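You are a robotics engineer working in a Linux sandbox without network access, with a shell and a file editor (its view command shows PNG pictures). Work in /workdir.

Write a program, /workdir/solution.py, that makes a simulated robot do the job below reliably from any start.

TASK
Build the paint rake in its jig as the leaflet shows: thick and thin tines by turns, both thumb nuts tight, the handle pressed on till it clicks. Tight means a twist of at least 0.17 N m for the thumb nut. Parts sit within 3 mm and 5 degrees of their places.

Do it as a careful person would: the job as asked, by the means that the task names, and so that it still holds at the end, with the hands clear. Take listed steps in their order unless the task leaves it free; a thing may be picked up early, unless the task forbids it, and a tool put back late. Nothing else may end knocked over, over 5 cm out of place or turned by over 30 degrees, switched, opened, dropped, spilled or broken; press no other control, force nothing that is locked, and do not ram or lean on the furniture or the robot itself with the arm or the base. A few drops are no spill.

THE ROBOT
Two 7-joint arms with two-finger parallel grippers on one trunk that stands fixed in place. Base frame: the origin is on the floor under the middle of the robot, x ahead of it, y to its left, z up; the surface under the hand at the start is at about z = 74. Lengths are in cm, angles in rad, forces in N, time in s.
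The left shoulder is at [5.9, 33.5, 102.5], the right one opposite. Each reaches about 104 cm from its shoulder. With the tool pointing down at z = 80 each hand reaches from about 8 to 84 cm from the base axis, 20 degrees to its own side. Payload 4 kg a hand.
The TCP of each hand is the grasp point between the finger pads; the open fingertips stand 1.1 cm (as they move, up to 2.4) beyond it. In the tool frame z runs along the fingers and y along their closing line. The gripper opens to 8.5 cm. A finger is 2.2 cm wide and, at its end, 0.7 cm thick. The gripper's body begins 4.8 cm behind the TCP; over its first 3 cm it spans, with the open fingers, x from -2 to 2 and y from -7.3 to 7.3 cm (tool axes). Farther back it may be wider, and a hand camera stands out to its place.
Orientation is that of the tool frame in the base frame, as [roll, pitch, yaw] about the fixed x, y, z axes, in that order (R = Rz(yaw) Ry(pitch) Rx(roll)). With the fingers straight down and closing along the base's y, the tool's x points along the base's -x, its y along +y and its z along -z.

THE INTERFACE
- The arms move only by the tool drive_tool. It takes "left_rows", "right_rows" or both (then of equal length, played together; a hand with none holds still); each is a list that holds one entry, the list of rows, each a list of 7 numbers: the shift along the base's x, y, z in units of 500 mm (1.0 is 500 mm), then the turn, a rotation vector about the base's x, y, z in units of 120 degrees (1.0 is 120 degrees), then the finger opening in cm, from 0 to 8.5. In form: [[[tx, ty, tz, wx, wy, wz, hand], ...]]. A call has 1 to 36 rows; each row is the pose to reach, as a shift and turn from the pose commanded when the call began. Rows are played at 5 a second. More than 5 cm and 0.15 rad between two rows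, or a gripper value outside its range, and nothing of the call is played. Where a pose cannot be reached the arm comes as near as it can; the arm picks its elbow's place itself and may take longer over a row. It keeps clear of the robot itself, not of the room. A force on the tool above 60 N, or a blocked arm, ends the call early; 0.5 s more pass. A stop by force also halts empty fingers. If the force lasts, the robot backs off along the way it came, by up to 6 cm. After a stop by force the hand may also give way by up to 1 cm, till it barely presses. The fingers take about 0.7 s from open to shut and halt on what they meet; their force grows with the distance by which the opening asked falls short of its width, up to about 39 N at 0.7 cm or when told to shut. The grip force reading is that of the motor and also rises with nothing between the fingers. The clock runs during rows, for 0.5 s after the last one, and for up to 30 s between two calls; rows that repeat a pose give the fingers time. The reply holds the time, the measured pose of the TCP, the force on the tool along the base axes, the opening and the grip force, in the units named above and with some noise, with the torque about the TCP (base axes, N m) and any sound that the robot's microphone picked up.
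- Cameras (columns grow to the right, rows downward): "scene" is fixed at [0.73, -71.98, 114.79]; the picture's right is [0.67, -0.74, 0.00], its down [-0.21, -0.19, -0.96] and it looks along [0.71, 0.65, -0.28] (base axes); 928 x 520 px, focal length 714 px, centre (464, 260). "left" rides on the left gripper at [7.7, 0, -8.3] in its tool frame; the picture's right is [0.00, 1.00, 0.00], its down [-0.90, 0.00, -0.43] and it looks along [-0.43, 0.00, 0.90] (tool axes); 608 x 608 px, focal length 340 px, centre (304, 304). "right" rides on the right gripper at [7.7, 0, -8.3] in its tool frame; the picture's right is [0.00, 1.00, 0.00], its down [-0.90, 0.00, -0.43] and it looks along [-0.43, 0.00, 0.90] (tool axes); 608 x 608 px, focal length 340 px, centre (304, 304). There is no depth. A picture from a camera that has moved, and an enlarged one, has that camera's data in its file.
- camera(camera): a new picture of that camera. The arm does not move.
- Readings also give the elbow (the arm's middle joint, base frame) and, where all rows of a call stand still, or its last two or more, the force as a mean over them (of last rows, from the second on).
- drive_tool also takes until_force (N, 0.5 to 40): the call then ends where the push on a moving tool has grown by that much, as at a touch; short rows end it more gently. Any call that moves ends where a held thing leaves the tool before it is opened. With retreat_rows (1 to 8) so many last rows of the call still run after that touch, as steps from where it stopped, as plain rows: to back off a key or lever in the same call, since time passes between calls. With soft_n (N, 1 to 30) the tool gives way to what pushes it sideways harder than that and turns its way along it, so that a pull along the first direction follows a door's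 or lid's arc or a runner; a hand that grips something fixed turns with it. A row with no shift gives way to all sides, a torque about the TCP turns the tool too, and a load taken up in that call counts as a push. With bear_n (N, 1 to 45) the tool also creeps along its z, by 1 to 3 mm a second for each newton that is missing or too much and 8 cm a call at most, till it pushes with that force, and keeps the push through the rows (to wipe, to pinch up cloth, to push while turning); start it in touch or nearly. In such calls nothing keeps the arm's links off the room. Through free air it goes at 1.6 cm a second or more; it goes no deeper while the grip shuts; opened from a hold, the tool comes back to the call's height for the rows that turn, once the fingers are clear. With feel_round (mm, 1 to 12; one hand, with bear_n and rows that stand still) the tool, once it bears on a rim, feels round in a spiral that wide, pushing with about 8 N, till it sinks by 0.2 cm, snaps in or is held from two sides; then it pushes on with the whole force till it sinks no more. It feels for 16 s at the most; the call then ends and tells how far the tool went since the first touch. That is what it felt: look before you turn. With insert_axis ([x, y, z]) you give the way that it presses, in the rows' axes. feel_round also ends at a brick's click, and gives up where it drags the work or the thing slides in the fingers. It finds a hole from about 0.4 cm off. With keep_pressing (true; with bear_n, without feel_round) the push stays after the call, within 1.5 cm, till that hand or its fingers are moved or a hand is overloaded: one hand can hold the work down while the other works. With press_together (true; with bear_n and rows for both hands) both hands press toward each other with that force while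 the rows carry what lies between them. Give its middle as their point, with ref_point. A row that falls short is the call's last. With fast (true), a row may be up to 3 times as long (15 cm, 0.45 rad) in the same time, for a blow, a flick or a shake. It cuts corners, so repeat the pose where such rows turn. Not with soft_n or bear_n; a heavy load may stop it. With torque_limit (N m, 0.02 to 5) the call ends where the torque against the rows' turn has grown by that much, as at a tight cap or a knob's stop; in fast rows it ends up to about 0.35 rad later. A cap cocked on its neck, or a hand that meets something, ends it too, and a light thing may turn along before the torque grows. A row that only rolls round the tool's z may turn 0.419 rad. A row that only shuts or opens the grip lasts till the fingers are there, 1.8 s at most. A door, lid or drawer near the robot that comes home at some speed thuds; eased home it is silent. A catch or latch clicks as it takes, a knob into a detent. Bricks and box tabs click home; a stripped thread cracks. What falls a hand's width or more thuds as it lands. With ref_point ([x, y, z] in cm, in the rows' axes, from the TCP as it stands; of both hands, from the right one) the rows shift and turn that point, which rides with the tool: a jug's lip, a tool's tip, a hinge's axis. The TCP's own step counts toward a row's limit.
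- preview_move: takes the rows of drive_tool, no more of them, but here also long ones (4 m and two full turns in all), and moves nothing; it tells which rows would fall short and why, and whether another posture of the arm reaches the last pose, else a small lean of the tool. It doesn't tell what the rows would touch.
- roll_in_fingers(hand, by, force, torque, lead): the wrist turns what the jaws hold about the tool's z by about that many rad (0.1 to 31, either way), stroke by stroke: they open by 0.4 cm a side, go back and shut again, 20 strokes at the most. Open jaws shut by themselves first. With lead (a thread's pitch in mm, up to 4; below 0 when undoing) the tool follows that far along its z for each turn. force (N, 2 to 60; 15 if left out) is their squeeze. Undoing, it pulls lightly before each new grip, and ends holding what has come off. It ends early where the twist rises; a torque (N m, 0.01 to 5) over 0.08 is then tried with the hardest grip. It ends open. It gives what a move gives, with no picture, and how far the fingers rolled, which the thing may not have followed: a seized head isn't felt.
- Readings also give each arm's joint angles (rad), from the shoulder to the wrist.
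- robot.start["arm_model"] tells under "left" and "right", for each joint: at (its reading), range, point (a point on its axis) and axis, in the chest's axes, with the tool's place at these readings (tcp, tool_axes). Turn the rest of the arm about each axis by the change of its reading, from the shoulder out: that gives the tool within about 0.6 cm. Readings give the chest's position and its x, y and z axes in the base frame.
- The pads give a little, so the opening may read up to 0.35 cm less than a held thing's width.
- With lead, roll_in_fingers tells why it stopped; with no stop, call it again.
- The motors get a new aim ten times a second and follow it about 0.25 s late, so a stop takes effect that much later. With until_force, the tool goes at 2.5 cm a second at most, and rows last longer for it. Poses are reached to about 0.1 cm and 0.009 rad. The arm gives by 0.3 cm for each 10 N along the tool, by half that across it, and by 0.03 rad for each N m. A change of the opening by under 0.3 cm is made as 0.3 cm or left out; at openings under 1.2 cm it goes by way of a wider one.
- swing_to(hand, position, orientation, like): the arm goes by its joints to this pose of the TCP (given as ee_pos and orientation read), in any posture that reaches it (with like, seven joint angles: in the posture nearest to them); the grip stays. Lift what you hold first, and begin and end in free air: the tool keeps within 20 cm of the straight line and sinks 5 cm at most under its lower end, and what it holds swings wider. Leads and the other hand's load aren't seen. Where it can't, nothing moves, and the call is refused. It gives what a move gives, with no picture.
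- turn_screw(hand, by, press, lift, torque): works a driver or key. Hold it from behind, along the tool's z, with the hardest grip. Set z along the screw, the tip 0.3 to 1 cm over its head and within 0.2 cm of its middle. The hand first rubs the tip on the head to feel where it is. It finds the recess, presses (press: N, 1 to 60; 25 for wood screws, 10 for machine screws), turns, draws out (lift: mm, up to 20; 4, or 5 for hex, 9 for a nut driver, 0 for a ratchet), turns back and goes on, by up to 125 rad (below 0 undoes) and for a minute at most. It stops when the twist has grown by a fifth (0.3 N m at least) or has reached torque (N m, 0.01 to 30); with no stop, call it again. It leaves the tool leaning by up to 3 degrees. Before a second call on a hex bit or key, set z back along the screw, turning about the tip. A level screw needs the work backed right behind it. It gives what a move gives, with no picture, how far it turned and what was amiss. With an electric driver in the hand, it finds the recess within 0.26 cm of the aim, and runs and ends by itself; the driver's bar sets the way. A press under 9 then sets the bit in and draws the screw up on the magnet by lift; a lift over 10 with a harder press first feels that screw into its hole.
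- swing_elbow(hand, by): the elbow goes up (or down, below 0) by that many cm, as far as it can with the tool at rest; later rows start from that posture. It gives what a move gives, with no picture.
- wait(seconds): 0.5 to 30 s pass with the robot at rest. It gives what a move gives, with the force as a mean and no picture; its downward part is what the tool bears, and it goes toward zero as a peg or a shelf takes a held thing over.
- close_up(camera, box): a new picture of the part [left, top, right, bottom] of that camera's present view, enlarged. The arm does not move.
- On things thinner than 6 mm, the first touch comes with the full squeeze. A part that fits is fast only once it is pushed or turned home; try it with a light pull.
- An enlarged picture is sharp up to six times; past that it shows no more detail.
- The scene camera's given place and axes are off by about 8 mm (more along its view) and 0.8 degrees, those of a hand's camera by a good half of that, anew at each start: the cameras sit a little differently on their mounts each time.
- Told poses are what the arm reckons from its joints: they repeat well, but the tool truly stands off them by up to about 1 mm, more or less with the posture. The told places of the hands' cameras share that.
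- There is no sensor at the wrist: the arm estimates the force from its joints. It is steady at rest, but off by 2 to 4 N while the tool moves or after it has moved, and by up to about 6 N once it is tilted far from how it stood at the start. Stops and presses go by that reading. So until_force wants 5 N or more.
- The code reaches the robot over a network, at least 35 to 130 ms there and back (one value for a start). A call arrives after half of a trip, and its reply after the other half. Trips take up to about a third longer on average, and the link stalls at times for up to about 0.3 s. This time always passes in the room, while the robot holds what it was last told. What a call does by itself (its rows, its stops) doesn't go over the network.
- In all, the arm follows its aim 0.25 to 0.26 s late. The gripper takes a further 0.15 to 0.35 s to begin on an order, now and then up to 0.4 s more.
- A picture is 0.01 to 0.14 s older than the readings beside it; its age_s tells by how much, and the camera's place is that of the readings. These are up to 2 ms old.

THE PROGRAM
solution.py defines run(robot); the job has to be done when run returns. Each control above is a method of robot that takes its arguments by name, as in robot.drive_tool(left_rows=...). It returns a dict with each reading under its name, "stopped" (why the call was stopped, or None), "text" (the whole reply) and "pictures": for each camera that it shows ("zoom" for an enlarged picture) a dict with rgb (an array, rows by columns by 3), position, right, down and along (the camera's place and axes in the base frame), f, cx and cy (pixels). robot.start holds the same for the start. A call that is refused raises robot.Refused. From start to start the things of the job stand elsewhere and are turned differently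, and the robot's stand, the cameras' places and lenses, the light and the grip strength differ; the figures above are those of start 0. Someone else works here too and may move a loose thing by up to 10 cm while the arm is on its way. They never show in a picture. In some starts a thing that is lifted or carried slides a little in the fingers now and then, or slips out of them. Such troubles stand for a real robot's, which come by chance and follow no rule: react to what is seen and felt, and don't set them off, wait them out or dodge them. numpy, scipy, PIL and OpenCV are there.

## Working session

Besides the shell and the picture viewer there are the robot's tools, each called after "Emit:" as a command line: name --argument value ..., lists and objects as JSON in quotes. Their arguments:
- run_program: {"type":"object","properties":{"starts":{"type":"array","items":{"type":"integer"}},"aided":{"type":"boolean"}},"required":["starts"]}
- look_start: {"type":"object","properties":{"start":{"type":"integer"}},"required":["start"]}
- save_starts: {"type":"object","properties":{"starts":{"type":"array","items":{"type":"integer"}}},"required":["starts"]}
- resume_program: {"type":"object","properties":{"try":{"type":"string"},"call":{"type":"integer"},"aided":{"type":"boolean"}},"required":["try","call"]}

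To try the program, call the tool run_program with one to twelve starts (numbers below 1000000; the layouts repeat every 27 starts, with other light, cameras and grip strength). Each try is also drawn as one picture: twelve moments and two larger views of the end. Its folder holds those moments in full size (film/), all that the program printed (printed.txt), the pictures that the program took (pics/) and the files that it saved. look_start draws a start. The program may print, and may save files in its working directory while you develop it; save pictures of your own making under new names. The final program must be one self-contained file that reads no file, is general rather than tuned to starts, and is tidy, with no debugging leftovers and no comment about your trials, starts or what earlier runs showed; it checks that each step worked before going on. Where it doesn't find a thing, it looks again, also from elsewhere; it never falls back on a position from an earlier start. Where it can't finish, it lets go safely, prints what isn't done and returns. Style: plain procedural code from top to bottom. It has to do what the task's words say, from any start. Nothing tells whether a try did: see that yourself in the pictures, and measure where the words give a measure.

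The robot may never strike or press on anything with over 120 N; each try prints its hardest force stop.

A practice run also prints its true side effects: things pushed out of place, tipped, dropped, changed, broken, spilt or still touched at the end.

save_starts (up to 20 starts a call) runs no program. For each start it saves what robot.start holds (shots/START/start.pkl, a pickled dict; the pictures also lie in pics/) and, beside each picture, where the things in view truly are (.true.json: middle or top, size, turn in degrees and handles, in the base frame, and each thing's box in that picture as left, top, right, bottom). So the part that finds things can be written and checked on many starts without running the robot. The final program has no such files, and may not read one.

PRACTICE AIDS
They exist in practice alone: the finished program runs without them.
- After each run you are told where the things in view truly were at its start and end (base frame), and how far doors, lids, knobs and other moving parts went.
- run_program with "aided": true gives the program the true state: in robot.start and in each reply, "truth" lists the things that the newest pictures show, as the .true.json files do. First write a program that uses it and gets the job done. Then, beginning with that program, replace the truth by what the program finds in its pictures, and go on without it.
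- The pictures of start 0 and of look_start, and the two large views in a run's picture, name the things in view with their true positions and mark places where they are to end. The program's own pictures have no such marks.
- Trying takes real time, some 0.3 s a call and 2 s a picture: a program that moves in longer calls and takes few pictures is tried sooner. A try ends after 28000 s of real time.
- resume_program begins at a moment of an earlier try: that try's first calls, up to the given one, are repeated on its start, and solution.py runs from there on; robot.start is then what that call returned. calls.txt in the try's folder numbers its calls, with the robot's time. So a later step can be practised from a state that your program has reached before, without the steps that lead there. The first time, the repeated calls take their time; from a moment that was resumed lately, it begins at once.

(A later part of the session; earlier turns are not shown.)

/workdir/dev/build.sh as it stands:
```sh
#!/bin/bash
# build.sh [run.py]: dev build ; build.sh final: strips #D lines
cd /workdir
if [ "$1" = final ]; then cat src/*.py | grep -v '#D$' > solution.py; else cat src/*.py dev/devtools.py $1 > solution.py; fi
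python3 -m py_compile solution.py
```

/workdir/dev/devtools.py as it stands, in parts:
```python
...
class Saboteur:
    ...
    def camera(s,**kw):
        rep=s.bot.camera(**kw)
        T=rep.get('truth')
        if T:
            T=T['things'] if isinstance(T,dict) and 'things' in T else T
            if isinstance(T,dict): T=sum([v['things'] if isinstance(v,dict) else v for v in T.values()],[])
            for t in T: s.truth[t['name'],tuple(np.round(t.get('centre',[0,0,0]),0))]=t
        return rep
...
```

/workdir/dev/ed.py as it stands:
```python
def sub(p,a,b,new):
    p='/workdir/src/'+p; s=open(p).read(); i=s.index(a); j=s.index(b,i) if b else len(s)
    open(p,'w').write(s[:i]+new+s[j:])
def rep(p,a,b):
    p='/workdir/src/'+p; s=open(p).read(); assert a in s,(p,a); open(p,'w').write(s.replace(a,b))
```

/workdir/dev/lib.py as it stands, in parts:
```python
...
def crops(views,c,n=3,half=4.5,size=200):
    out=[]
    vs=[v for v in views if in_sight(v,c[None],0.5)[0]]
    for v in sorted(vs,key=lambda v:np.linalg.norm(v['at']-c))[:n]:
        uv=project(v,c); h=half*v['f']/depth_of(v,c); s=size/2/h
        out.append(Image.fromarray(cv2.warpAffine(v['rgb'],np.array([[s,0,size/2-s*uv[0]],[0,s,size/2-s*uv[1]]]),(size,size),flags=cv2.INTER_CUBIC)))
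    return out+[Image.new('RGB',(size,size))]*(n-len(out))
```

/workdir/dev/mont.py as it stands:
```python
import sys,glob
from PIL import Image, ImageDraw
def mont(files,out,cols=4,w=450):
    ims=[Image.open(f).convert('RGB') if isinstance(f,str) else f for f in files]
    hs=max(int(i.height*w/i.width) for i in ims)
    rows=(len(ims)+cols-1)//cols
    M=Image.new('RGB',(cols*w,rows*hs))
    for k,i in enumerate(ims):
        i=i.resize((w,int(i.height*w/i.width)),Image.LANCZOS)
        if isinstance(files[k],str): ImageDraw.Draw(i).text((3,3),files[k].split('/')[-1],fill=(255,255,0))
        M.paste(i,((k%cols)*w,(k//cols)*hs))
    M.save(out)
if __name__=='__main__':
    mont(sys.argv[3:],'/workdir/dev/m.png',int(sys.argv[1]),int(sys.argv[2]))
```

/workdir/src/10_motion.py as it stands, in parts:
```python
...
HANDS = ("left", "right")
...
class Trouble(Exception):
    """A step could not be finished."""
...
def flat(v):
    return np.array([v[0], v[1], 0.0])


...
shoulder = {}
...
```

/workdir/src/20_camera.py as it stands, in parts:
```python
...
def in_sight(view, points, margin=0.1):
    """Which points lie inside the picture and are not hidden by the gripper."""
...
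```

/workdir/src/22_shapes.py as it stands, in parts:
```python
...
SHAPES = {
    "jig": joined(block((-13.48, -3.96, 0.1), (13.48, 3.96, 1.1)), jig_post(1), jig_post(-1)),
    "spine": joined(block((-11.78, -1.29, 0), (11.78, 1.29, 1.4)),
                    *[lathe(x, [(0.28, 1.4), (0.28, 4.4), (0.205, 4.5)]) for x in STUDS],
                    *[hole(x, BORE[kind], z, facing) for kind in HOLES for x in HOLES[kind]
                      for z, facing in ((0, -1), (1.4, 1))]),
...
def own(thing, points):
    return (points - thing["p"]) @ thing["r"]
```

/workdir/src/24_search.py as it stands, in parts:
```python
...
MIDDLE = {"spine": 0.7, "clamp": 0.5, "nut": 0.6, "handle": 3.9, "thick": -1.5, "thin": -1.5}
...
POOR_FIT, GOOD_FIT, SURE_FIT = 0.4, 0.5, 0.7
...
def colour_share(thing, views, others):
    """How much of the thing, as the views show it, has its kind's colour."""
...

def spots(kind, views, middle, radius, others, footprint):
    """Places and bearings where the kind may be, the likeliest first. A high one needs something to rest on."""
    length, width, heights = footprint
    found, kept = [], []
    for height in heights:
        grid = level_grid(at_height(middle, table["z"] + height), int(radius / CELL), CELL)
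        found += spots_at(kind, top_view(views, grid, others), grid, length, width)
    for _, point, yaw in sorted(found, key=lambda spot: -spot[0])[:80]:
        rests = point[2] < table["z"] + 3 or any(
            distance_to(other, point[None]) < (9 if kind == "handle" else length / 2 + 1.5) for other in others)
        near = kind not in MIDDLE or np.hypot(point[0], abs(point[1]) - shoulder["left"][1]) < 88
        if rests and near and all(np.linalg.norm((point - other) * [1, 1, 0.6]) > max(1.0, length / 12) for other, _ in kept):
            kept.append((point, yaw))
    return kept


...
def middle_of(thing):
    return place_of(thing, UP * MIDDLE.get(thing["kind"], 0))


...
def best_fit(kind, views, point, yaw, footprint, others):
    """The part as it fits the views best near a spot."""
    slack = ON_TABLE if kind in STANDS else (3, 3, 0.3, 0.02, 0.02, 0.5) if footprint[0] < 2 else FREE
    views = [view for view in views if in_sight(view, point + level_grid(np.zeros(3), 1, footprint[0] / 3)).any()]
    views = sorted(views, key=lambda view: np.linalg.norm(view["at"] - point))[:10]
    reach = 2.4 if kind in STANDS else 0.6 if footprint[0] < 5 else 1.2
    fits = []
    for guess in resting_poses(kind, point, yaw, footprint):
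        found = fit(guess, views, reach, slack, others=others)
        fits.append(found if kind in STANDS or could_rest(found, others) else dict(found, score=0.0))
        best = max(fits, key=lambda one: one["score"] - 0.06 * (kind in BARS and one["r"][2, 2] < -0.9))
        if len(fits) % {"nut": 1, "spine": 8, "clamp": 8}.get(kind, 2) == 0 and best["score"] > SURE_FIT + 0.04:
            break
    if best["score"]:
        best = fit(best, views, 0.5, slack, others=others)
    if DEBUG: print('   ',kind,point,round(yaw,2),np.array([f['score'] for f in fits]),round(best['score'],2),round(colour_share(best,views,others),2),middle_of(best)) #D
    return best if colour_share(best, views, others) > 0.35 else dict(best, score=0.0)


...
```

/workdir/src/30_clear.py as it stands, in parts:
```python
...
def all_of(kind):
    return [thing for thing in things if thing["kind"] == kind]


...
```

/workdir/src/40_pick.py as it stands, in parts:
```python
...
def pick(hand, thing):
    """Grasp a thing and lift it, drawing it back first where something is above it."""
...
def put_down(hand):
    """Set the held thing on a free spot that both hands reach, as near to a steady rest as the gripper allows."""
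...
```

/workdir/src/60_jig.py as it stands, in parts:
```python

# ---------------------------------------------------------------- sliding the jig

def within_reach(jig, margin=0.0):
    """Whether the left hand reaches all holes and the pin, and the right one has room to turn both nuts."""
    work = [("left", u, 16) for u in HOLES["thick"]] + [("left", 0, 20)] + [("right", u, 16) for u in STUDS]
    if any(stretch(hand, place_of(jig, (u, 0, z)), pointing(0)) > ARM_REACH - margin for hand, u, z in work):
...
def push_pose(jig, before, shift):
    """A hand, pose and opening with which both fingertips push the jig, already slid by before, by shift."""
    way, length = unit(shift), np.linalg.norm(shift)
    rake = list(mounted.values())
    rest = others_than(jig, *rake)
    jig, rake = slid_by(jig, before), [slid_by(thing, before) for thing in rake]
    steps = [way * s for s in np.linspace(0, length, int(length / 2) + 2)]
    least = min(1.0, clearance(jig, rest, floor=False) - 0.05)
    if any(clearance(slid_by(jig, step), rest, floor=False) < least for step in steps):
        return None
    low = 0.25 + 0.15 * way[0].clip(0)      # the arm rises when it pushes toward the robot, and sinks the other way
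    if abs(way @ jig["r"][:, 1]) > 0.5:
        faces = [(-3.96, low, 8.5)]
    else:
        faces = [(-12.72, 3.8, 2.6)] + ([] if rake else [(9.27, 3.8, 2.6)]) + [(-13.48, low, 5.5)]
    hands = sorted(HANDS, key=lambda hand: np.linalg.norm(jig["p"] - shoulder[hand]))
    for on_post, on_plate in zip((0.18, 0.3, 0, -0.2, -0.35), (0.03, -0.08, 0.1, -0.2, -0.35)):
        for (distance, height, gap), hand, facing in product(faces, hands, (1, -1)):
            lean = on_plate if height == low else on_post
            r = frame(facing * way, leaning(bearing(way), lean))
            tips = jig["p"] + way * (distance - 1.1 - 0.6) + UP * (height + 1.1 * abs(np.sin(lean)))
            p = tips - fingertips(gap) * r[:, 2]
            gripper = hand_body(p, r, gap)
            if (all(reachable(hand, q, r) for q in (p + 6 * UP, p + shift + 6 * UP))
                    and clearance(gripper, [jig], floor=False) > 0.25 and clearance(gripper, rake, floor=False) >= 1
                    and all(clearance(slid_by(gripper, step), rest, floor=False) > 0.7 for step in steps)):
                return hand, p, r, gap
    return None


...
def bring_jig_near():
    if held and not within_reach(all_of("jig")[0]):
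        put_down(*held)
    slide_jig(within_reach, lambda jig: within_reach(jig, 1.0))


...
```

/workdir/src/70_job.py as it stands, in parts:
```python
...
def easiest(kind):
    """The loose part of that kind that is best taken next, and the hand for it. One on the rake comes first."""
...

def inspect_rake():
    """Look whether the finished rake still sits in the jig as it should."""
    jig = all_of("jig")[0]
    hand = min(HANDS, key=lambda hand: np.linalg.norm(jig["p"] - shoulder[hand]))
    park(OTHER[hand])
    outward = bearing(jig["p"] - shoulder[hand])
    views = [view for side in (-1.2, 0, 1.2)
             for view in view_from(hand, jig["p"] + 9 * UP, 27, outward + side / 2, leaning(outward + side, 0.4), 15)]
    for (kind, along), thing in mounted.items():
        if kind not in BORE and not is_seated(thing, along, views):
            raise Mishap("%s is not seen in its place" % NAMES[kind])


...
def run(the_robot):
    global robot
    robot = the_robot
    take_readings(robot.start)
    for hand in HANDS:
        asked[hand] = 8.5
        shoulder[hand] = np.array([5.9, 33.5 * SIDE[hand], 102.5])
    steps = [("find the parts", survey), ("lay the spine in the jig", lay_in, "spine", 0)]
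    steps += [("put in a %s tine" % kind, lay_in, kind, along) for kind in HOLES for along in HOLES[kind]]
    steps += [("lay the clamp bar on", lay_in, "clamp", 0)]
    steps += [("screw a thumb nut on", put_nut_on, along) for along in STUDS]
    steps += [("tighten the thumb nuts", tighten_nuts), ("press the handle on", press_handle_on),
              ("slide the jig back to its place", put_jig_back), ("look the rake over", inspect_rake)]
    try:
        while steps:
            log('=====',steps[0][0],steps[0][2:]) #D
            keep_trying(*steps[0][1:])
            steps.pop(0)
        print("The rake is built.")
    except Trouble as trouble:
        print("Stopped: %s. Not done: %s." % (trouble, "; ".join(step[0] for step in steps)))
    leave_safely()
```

View /workdir/dev/m.png

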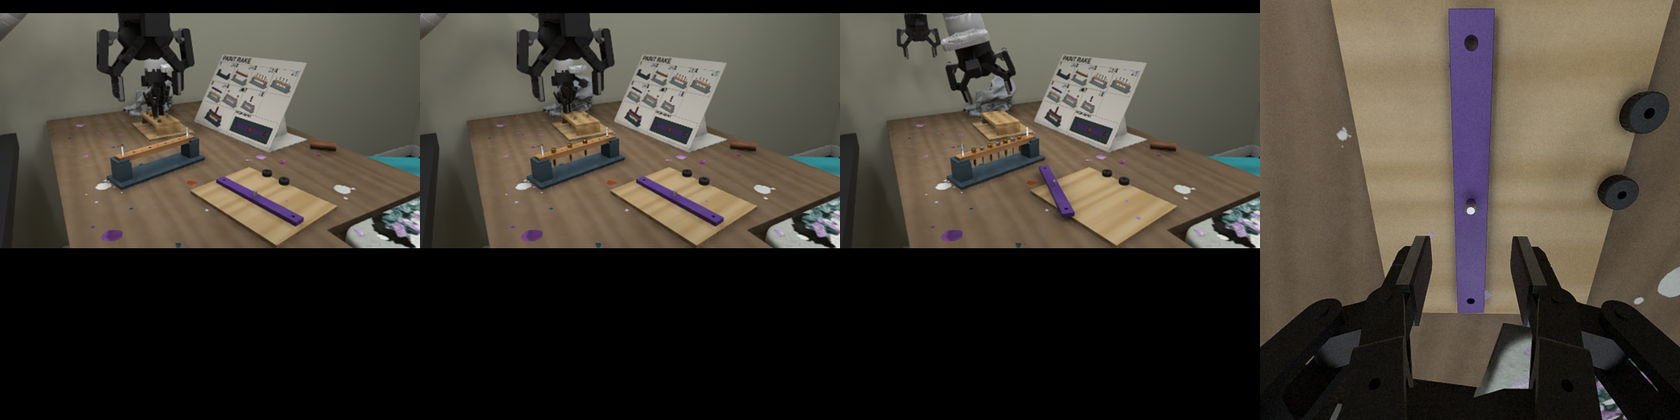

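```bash
cd /workdir; python3 - <<'EOF'
exec(open('/workdir/dev/lib.py').read())
ims=[Image.open(f'runs/029_start47/film/{n}.png').convert('RGB').resize((500,280)) for n in ('01_55s','02_107s')]
import os
fs=sorted(glob.glob('runs/029_start47/n00[0-5].pkl'))
for f in fs:
    N=pickle.load(open(f,'rb'))
    for v in N['views'][-1:]:
        c=np.array([76.1,-42.3,76.3]); print(f,N['tag'],N['new']['kind'],v['hand'],in_sight(v,c[None])[0])
        if in_sight(v,c[None])[0]: ims+=crops([v],c,1,14,280)
W=Image.new('RGB',(sum(i.width for i in ims),280)); x=0
for i in ims: W.paste(i,(x,0)); x+=i.width
W.save('dev/m.png')
EOF
sed -n 26,52p runs/029_start47/log.txt | cut -c1-170; awk '$2>125 && $2<165' runs/029_start47/elbow.txt | grep right | cut -c1-100 | awk 'NR%2==0'
```

```text
runs/029_start47/n000.pkl jig jig right False
runs/029_start47/n001.pkl jig jig right False
runs/029_start47/n002.pkl look spine right False
runs/029_start47/n003.pkl look spine right False
runs/029_start47/n004.pkl hold spine right False
runs/029_start47/n005.pkl look jig right False
  stock thin [67.57 29.6  79.05] [-0.02 -0.02  1.  ] yaw-4 s0.77
===== lay the spine in the jig ('spine', 0)
t92 jig jig p [64.02 -8.04 73.95] d [-0.    0.02 -0.  ] rot [ 0.11 -0.02 -0.01] s0.88 n438 #0
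push right [-11.66  -2.84  -0.  ] [57.07 -9.74 80.22] [-0.17 -0.04 -0.98] 2.6
  call drive_tool {'until_force': 10} t 98.7 right [57.11 -9.74 80.25] F [0.5 0.  0.9] op 2.65  []
  call drive_tool {'until_force': 40} t 100.0 right [56.58 -9.89 80.28] F [1.5 0.  0.9] op 2.65  []
  call drive_tool {'until_force': 40} t 101.4 right [56.46 -9.88 80.33] F [10.5  3.9 -3.5] op 2.65  []
  call drive_tool {'until_force': 40} t 102.8 right [56.29 -9.95 80.4 ] F [16.4  5.2 -1.7] op 2.65  []
  call drive_tool {'until_force': 40} t 104.2 right [ 56.   -10.02  80.48] F [19.2  5.8  1.7] op 2.65  []
  call drive_tool {'until_force': 40} t 105.6 right [ 55.51 -10.18  80.47] F [19.3  6.   5.1] op 2.69  []
  call drive_tool {'until_force': 40} t 107.0 right [ 55.02 -10.34  80.35] F [21.2  6.1  4. ] op 2.69  []
  call drive_tool {'until_force': 40} t 109.8 right [ 52.9  -10.85  80.28] F [19.9  3.7  4.8] op 2.69  []
  call drive_tool {'until_force': 40} t 112.6 right [ 51.05 -11.31  80.27] F [20.3  4.7  2.4] op 2.69  []
  call drive_tool {'until_force': 40} t 115.4 right [ 49.09 -11.77  80.31] F [18.4  5.5  4.9] op 2.69  []
  call drive_tool {'until_force': 40} t 118.2 right [ 47.31 -12.22  80.31] F [19.8  5.4  4.3] op 2.69  []
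  call drive_tool {'until_force': 40} t 121.1 right [ 45.28 -12.66  80.36] F [16.   5.  -1.1] op 2.69  []
  call drive_tool {'until_force': 40} t 122.3 right [ 44.76 -12.75  80.26] F [18.4  3.7  5.6] op 2.69  []
t129 jig jig p [ 52.36 -10.96  73.97] d [ 0.07 -0.05  0.02] rot [ 0.11  0.04 -0.15] s0.87 n414 #1
t134 look spine p [ 58.06 -42.05  74.9 ] d [ 0.02 -0.02  0.06] rot [ 0.28 -0.07  0.06] s0.85 n309 #2
t135 look spine p [ 58.07 -42.04  74.92] d [0.01 0.01 0.02] rot [-0.04 -0.13 -0.03] s0.87 n550 #3
  grasp right spine colour [np.float32(0.89)] cost 0.7 z [ 0.  0. -1.] tips [-0.01  0.01  0.18] gap 4.2
  call drive_tool {'until_force': 10} t 140.4 right [ 58.12 -42.    77.36] F [1.9 0.1 0.5] op 4.25  []
t144 hold spine p [ 58.08 -42.01  77.91] d [-0.02  0.01  0.02] rot [ 0.05  0.03 -0.01] s0.88 n179 #4
t147 look jig p [ 52.33 -10.89  73.99] d [-0.03  0.07  0.02] rot [ 0.02  0.07 -0.14] s0.80 n40 #5
t149 look jig p [ 52.32 -10.9   74.03] d [-0.01 -0.02  0.04] rot [-0.26 -0.01  0.01] s0.82 n89 #6
t150 hold spine p [ 52.37 -10.93  81.15] d [-0.01  0.    0.01] rot [-0.01 -0.09  0.01] s0.89 n180 #7
settled 0.035
drive 129 right [ 51. -14.  94.] z [ 0.  0. -1.] elbow [ 26. -27. 139.] sw 4 tw 0.85 [ 0.3  0.5 -0.1
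drive 135 right [ 58. -42.  80.] z [ 0.  0. -1.] elbow [ 36. -31. 131.] sw -18 tw -0.91 [ 0.1  0.8  
drive 137 right [ 58. -42.  79.] z [ 0. -0. -1.] elbow [ 37. -31. 131.] sw -18 tw -0.91 [ 0.1  0.8  
drive 139 right [ 58. -42.  79.] z [ 0. -0. -1.] elbow [ 37. -31. 131.] sw -18 tw -0.91 [ 0.1  0.8  
drive 141 right [ 58. -42.  77.] z [ 0.  0. -1.] elbow [ 38. -31. 130.] sw -17 tw -0.90 [ 0.1  0.9  
drive 143 right [ 58. -42.  77.] z [ 0.  0. -1.] elbow [ 38. -31. 130.] sw -17 tw -0.91 [ 0.1  0.9  
drive 147 right [ 49. -15.  92.] z [ 0.  0. -1.] elbow [ 24. -24. 139.] sw -4 tw -0.17 [ 0.5  0.5  0
drive 150 right [ 52. -11.  84.] z [ 0. -0. -1.] elbow [ 30. -20. 135.] sw -4 tw -0.22 [ 0.5  0.7  0
drive 151 right [ 52. -11.  84.] z [-0. -0. -1.] elbow [ 30. -20. 134.] sw -4 tw -0.22 [ 0.5  0.7  0
drive 153 right [ 52. -11.  84.] z [ 0. -0. -1.] elbow [ 30. -20. 135.] sw -4 tw -0.22 [ 0.5  0.7  0
drive 156 right [ 52. -11.  82.] z [ 0. -0. -1.] elbow [ 30. -20. 134.] sw -4 tw -0.22 [ 0.5  0.7  0
drive 158 right [ 46. -12.  87.] z [ 0. -0. -1.] elbow [ 24. -22. 139.] sw -3 tw -0.25 [ 0.6  0.5  0
drive 161 right [ 46. -12.  99.] z [ 0. -0. -1.] elbow [ 20. -25. 141.] sw -3 tw -0.25 [ 0.6  0.4  0
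```

View /workdir/dev/m.png

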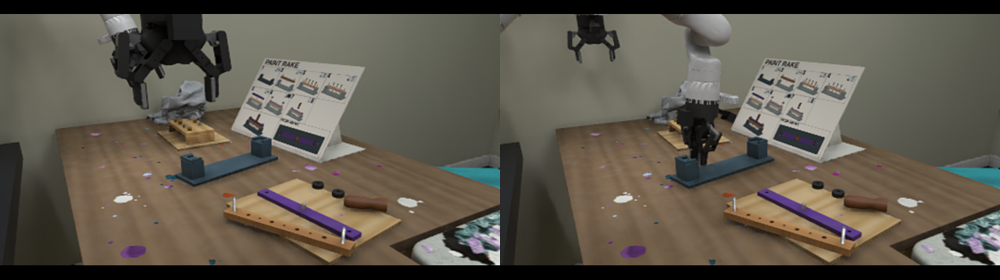

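```bash
cd /workdir; cat > dev/r6.py <<'EOF'
real_run=run
class Watch:
    def __init__(s,bot): s.bot=bot; s.last={}
    def __getattr__(s,n): return getattr(s.bot,n)
    def drive_tool(s,**kw):
        rep=s.bot.drive_tool(**kw)
        if rep['t']>T0:
            T=s.bot.camera(camera='scene')['truth']
            T=T['things'] if isinstance(T,dict) and 'things' in T else T
            if isinstance(T,dict): T=sum([v['things'] if isinstance(v,dict) else v for v in T.values()],[])
            for t in T:
                if t['name'] in('rake handle','clamp bar') or t['name']=='parts board' and t['size'][2]<2:
                    c=np.array(t['centre'])
                    if t['name'] not in s.last or np.linalg.norm(c-s.last[t['name']])>0.05: print('t%.1f'%rep['t'],t['name'],c,t['yaw'],'hand',np.round(rep['right_ee_pos'],1),rep['right_opening'])
                    s.last[t['name']]=c
        if mounted: raise Trouble('done')
        return rep
T0=112
def run(bot):
    try: real_run(Watch(bot))
    except Trouble: pass
EOF
dev/build.sh dev/r6.py
```

```text
(no output)
```

Emit:
run_program --starts '[47,20]' --aided true

```text
start 47: the program ran to its end; ended at 166 s after 139 calls; force stops 0; side effects: none; picture: runs/030_start47/film.png
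truly, at the start (base frame, cm): rake jig middle [64.0, -8.1, 77.3], turned 14.0 degrees; rake spine middle [58.0, -42.0, 77.1], turned -61.0 degrees; thick tine middle [62.5, 16.4, 77.6], turned -90.0 degrees; thin tine middle [67.5, 29.6, 77.6], turned -90.0 degrees; thick tine middle [62.5, 29.6, 77.6], turned -90.0 degrees; thin tine middle [67.5, 20.8, 77.6], turned -90.0 degrees; thick tine middle [67.5, 25.2, 77.6], turned -90.0 degrees; thin tine middle [62.5, 20.8, 77.6], turned -90.0 degrees; thick tine middle [62.5, 25.2, 77.6], turned -90.0 degrees; clamp bar middle [64.8, -38.3, 76.1], turned -79.0 degrees; thumb nut middle [74.7, -29.9, 75.5], turned 58.0 degrees; thumb nut middle [75.6, -35.4, 75.5], turned 94.0 degrees; rake handle middle [76.1, -42.3, 76.3], turned 135.0 degrees; parts board middle [65.5, 23.0, 76.5], turned -90.0 degrees; parts board middle [66.4, -38.0, 74.4], turned -79.0 degrees
truly, at the end (base frame, cm): rake jig middle [52.4, -10.9, 77.3], turned 14.0 degrees; rake spine middle [52.4, -10.9, 82.0], turned 13.0 degrees; thick tine middle [62.5, 16.4, 77.6], turned -90.0 degrees; thin tine middle [67.5, 29.6, 77.6], turned -90.0 degrees; thick tine middle [62.5, 29.6, 77.6], turned -90.0 degrees; thin tine middle [67.5, 20.8, 77.6], turned -90.0 degrees; thick tine middle [67.5, 25.2, 77.6], turned -90.0 degrees; thin tine middle [62.5, 20.8, 77.6], turned -90.0 degrees; thick tine middle [62.5, 25.2, 77.6], turned -90.0 degrees; clamp bar middle [64.8, -38.3, 76.1], turned -79.0 degrees; thumb nut middle [74.7, -29.9, 75.5], turned 58.0 degrees; thumb nut middle [75.6, -35.4, 75.5], turned 94.0 degrees; rake handle middle [102.5, -19.8, 75.4], turned 51.0 degrees; paint-stained t-shirt middle [71.0, 48.5, 79.4], its own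 corners (two of the hem, then the upper outer ends) [[73.1, 57.8, 74.2], [72.7, 54.2, 74.1], [63.2, 58.3, 76.1], [69.4, 58.0, 74.2]], the middle of its top edge [71.2, 43.6, 83.9], 12% lying open; parts board middle [65.5, 23.0, 76.5], turned -90.0 degrees; parts board middle [66.4, -38.0, 74.4], turned -79.0 degrees
t112.1 clamp bar [ 64.8 -38.3  76.1] -79.0 hand [ 49.  -11.7  80.4] 2.65
t112.1 rake handle [ 76.1 -42.3  76.3] 135.0 hand [ 49.  -11.7  80.4] 2.65
t112.1 parts board [ 66.4 -38.   74.4] -79.0 hand [ 49.  -11.7  80.4] 2.65
t141.3 rake handle [ 77.3 -41.6  76.2] 34.0 hand [ 58.  -42.   77.4] 2.61
t142.2 rake handle [ 88.8 -32.6  75.4] -141.0 hand [ 58.  -42.   77.4] 2.61
t143.3 rake handle [ 98.5 -23.9  75.4] 44.0 hand [ 58.  -42.   80.4] 2.61
t146.2 rake handle [102.5 -19.8  75.4] 51.0 hand [ 49.2 -14.8  91.5] 2.61
Stopped: done. Not done: put in a thick tine; put in a thick tine; put in a thick tine; put in a thick tine; put in a thin tine; put in a thin tine; put in a thin tine; lay the clamp bar on; screw a thumb nut on; screw a thumb nut on; tighten the thumb nuts; press the handle on; slide the jig back to its place; look the rake over.

start 20: the program ran to its end; ended at 158 s after 132 calls; force stops 0; side effects: none; picture: runs/030_start20/film.png
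truly, at the start (base frame, cm): rake jig middle [64.0, -8.1, 77.3], turned 14.0 degrees; rake spine middle [58.0, -42.0, 77.1], turned -61.0 degrees; thick tine middle [62.5, 16.4, 77.6], turned -90.0 degrees; thin tine middle [67.5, 29.6, 77.6], turned -90.0 degrees; thick tine middle [62.5, 29.6, 77.6], turned -90.0 degrees; thin tine middle [67.5, 20.8, 77.6], turned -90.0 degrees; thick tine middle [67.5, 25.2, 77.6], turned -90.0 degrees; thin tine middle [62.5, 20.8, 77.6], turned -90.0 degrees; thick tine middle [62.5, 25.2, 77.6], turned -90.0 degrees; clamp bar middle [64.8, -38.3, 76.1], turned -79.0 degrees; thumb nut middle [74.7, -29.8, 75.5], turned 58.0 degrees; thumb nut middle [75.6, -35.4, 75.5], turned 94.0 degrees; rake handle middle [76.1, -42.3, 76.3], turned 135.0 degrees; parts board middle [65.5, 23.0, 76.5], turned -90.0 degrees; parts board middle [66.4, -37.9, 74.4], turned -79.0 degrees; paint-stained t-shirt middle [71.0, 48.5, 79.4], its own corners (two of the hem, then the upper outer ends) [[73.1, 57.9, 74.2], [72.7, 54.2, 74.1], [63.2, 58.4, 76.1], [69.4, 58.0, 74.2]], the middle of its top edge [71.1, 43.6, 83.9], 12% lying open
truly, at the end (base frame, cm): rake jig middle [52.2, -11.0, 77.3], turned 13.0 degrees; rake spine middle [52.2, -10.9, 82.0], turned 13.0 degrees; thick tine middle [62.5, 16.4, 77.6], turned -90.0 degrees; thin tine middle [67.5, 29.6, 77.6], turned -90.0 degrees; thick tine middle [62.5, 29.6, 77.6], turned -90.0 degrees; thin tine middle [67.5, 20.8, 77.6], turned -90.0 degrees; thick tine middle [67.5, 25.2, 77.6], turned -90.0 degrees; thin tine middle [62.5, 20.8, 77.6], turned -90.0 degrees; thick tine middle [62.5, 25.2, 77.6], turned -90.0 degrees; clamp bar middle [64.8, -38.3, 76.1], turned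 -79.0 degrees; thumb nut middle [74.7, -29.8, 75.5], turned 58.0 degrees; thumb nut middle [75.6, -35.4, 75.5], turned 94.0 degrees; rake handle middle [100.1, -22.5, 75.4], turned -134.0 degrees; paint-stained t-shirt middle [71.0, 48.5, 79.4], its own corners (two of the hem, then the upper outer ends) [[73.1, 57.9, 74.2], [72.7, 54.2, 74.1], [63.2, 58.4, 76.1], [69.4, 58.0, 74.2]], the middle of its top edge [71.1, 43.6, 83.9], 12% lying open; parts board middle [65.5, 23.0, 76.5], turned -90.0 degrees; parts board middle [66.4, -37.9, 74.4], turned -79.0 degrees
t114.3 clamp bar [ 64.8 -38.3  76.1] -79.0 hand [ 45.1 -12.7  80.3] 2.55
t114.3 rake handle [ 76.1 -42.3  76.3] 135.0 hand [ 45.1 -12.7  80.3] 2.55
t114.3 parts board [ 66.4 -37.9  74.4] -79.0 hand [ 45.1 -12.7  80.3] 2.55
t134.9 rake handle [ 81.2 -38.5  75.4] -144.0 hand [ 58.  -42.   77.5] 2.6
t135.8 rake handle [ 91.4 -30.5  75.4] 41.0 hand [ 58.  -42.   77.5] 2.6
t136.8 rake handle [ 98.3 -24.3  75.4] 44.0 hand [ 58.  -42.   80.4] 2.6
t139.6 rake handle [100.1 -22.5  75.4] -134.0 hand [ 49.  -14.9  91.6] 2.6
Stopped: done. Not done: put in a thick tine; put in a thick tine; put in a thick tine; put in a thick tine; put in a thin tine; put in a thin tine; put in a thin tine; lay the clamp bar on; screw a thumb nut on; screw a thumb nut on; tighten the thumb nuts; press the handle on; slide the jig back to its place; look the rake over.
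```

```bash
cd /workdir; python3 - <<'EOF'
exec(open('/workdir/dev/ed.py').read())
p='60_jig.py'
rep(p,'''    low = 0.25 + 0.15 * way[0].clip(0)      # the arm rises when it pushes toward the robot, and sinks the other way
''','')
rep(p,'(-3.96, low, 8.5)','(-3.96, LOW, 8.5)')
rep(p,'(-13.48, low, 5.5)','(-13.48, LOW, 5.5)')
rep(p,'''zip((0.18, 0.3, 0, -0.2, -0.35), (0.03, -0.08, 0.1, -0.2, -0.35))''','''zip((0.18, 0.3, 0.1, 0, -0.1, -0.2, -0.35), (0.03, -0.08, 0.1, 0.15, -0.2, 0.2, -0.35))''')
rep(p,'height == low','height == LOW')
rep(p,'''sliding the jig
''','''sliding the jig

LOW = 0.25      # the height of fingertips that push the jig by the edge of its plate

''')
p='24_search.py'
rep(p,'''        near = kind not in MIDDLE or np.hypot(point[0], abs(point[1]) - shoulder["left"][1]) < 88
        if rests and near and all(''','''        if rests and how_far(point) < 101 and all(''')
rep(p,'''def spots(''','''def how_far(point):
    return min(np.linalg.norm(flat(point - shoulder[hand])) for hand in HANDS)


def spots(''')
rep(p,'''    return best if colour_share(best, views, others) > 0.35 else dict(best, score=0.0)''','''    if how_far(point) > 80 or kind == "thin" and best["r"][2, 2] < 0.95:
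        best["score"] = min(best["score"], SURE_FIT)
    return best if colour_share(best, views, others) > 0.35 else dict(best, score=0.0)''')
rep(p,'''    """The part as it fits the views best near a spot."""''','''    """The part as it fits the views best near a spot. One that is far off, or a lying thin tine, is never sure."""''')
p='70_job.py'
rep(p,'''def inspect_rake(''','''def secure_handle():
    """Lay the handle on the table if it lies so near the board's edge that a jolt would send it rolling."""
    bring_jig_near()
    for board, handle in product(all_of("board"), all_of("handle")):
        inside = (SHAPES["board"]["solids"][0][1] - abs(own(board, middle_of(handle))))[:2].min()
        if not held and 0 < inside < 2.5 and abs(handle["r"][2, 2]) < 0.1:
            pick(*easiest("handle"))
    if held:
        put_down(*held)


def inspect_rake(''')
rep(p,'''    steps = [("find the parts", survey), ("lay''','''    steps = [("find the parts", survey), ("keep the handle from rolling off", secure_handle), ("lay''')
EOF
cat dev/j1.py | head -40
```

```text
exec(open('/workdir/dev/lib.py').read())
def world(s):
    things.clear();mounted.clear();held.clear()
    seen=[]
    for cam in ('scene','left','right'):
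      for t in json.load(open(f'/workdir/shots/{s}/pics/000_{cam}.true.json'))['things']:
        if 'centre' not in t or t['centre'] in seen: continue
        seen.append(t['centre'])
        c=np.array(t['centre']);r=turn(UP*np.radians(t.get('yaw',0)))
        if t['name']=='parts board': things.append(part('rack' if c[2]>75.5 else 'board',at_height(c,74),r))
        elif t['name']=='leaflet':
            things.append(part('leaflet',at_height(c-r[:,1]*6.5,74),r@turn([-0.3,0,0])))
        elif t['name'] in KIND:
            k=KIND[t['name']]
            if k=='handle': r=frame(UP,r[:,0])
            things.append(part(k,c-r[:,2]*CEN[k],r))
if __name__=='__main__':
  for s in range(27):
    world(s); jig=all_of('jig')[0]; home=jig['p'].copy(); out=[]; t0=time.time()
    try:
        while not within_reach(jig):
            sh,(h,p,r,g)=next_push(jig,lambda j:within_reach(j,1.0)); out.append((h[0],sh[:2].round(0).tolist(),g,round(float(r[:,2]@unit(sh)),2))); move_jig_to(slid_by(jig,sh))
        things[:]=[t for t in things if t['kind'] not in NEEDED]
        for k in ('spine','clamp','handle'):
            t=seat_of(k,0); things.append(t); mounted[k,0]=t
        for u in STUDS: t=seat_of('nut',u); things.append(t); mounted['nut',u]=t
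        out.append('back')
        while np.linalg.norm(jig['p']-home)>2.5:
            sh,(h,p,r,g)=next_push(jig,lambda j:np.linalg.norm(j['p']-home)<1.2); out.append((h[0],sh[:2].round(0).tolist(),g,round(float(r[:,2]@unit(sh)),2))); move_jig_to(slid_by(jig,sh))
    except Mishap as e: out.append(e)
    print(s,home[:2].round(0),len(all_of('leaflet')),out,'%.1fs'%(time.time()-t0))
```

```bash
cd /workdir; ls; ls src dev; wc -l src/*; cat dev/build.sh
```

```text
__pycache__
dev
pics
runs
shots
solution.py
src
start0
dev:
24_search_old.txt
build.sh
c1.py
c2.py
c3.py
cal1.py
cal2.py
col.py
d1.py
d2.py
d3.py
d4.py
devtools.py
ed.py
f1.py
f10.py
f11.py
f12.py
f2.py
f3.py
f4.py
f5.py
f6.py
f7.py
f8.py
f9.py
g1.py
g2.py
g3.py
geo.py
j1.py
lib.py
list.py
list.txt
list2.py
m.png
mont.py
notes.py
o1.txt
o2.txt
p1.py
r0.png
r1.png
r1.py
r2.png
r2.py
r3.py
r4.py
r5.py
r6.py
s1.py
s2.py
scene33.pkl
scene35.pkl
scene37.pkl
scene38.pkl
t1.py
x0.py
x1.py
x2.py

src:
00_head.py
10_motion.py
20_camera.py
22_shapes.py
23_fit.py
24_search.py
30_clear.py
35_survey.py
40_pick.py
50_seat.py
55_fasten.py
60_jig.py
70_job.py
   11 src/00_head.py
  217 src/10_motion.py
  207 src/20_camera.py
  112 src/22_shapes.py
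  110 src/23_fit.py
  229 src/24_search.py
  109 src/30_clear.py
  157 src/35_survey.py
  262 src/40_pick.py
  121 src/50_seat.py
  118 src/55_fasten.py
  120 src/60_jig.py
  134 src/70_job.py
 1907 total
#!/bin/bash
# build.sh [run.py]: dev build ; build.sh final: strips #D lines
cd /workdir
if [ "$1" = final ]; then cat src/*.py | grep -v '#D$' > solution.py; else cat src/*.py dev/devtools.py $1 > solution.py; fi
python3 -m py_compile solution.py
```

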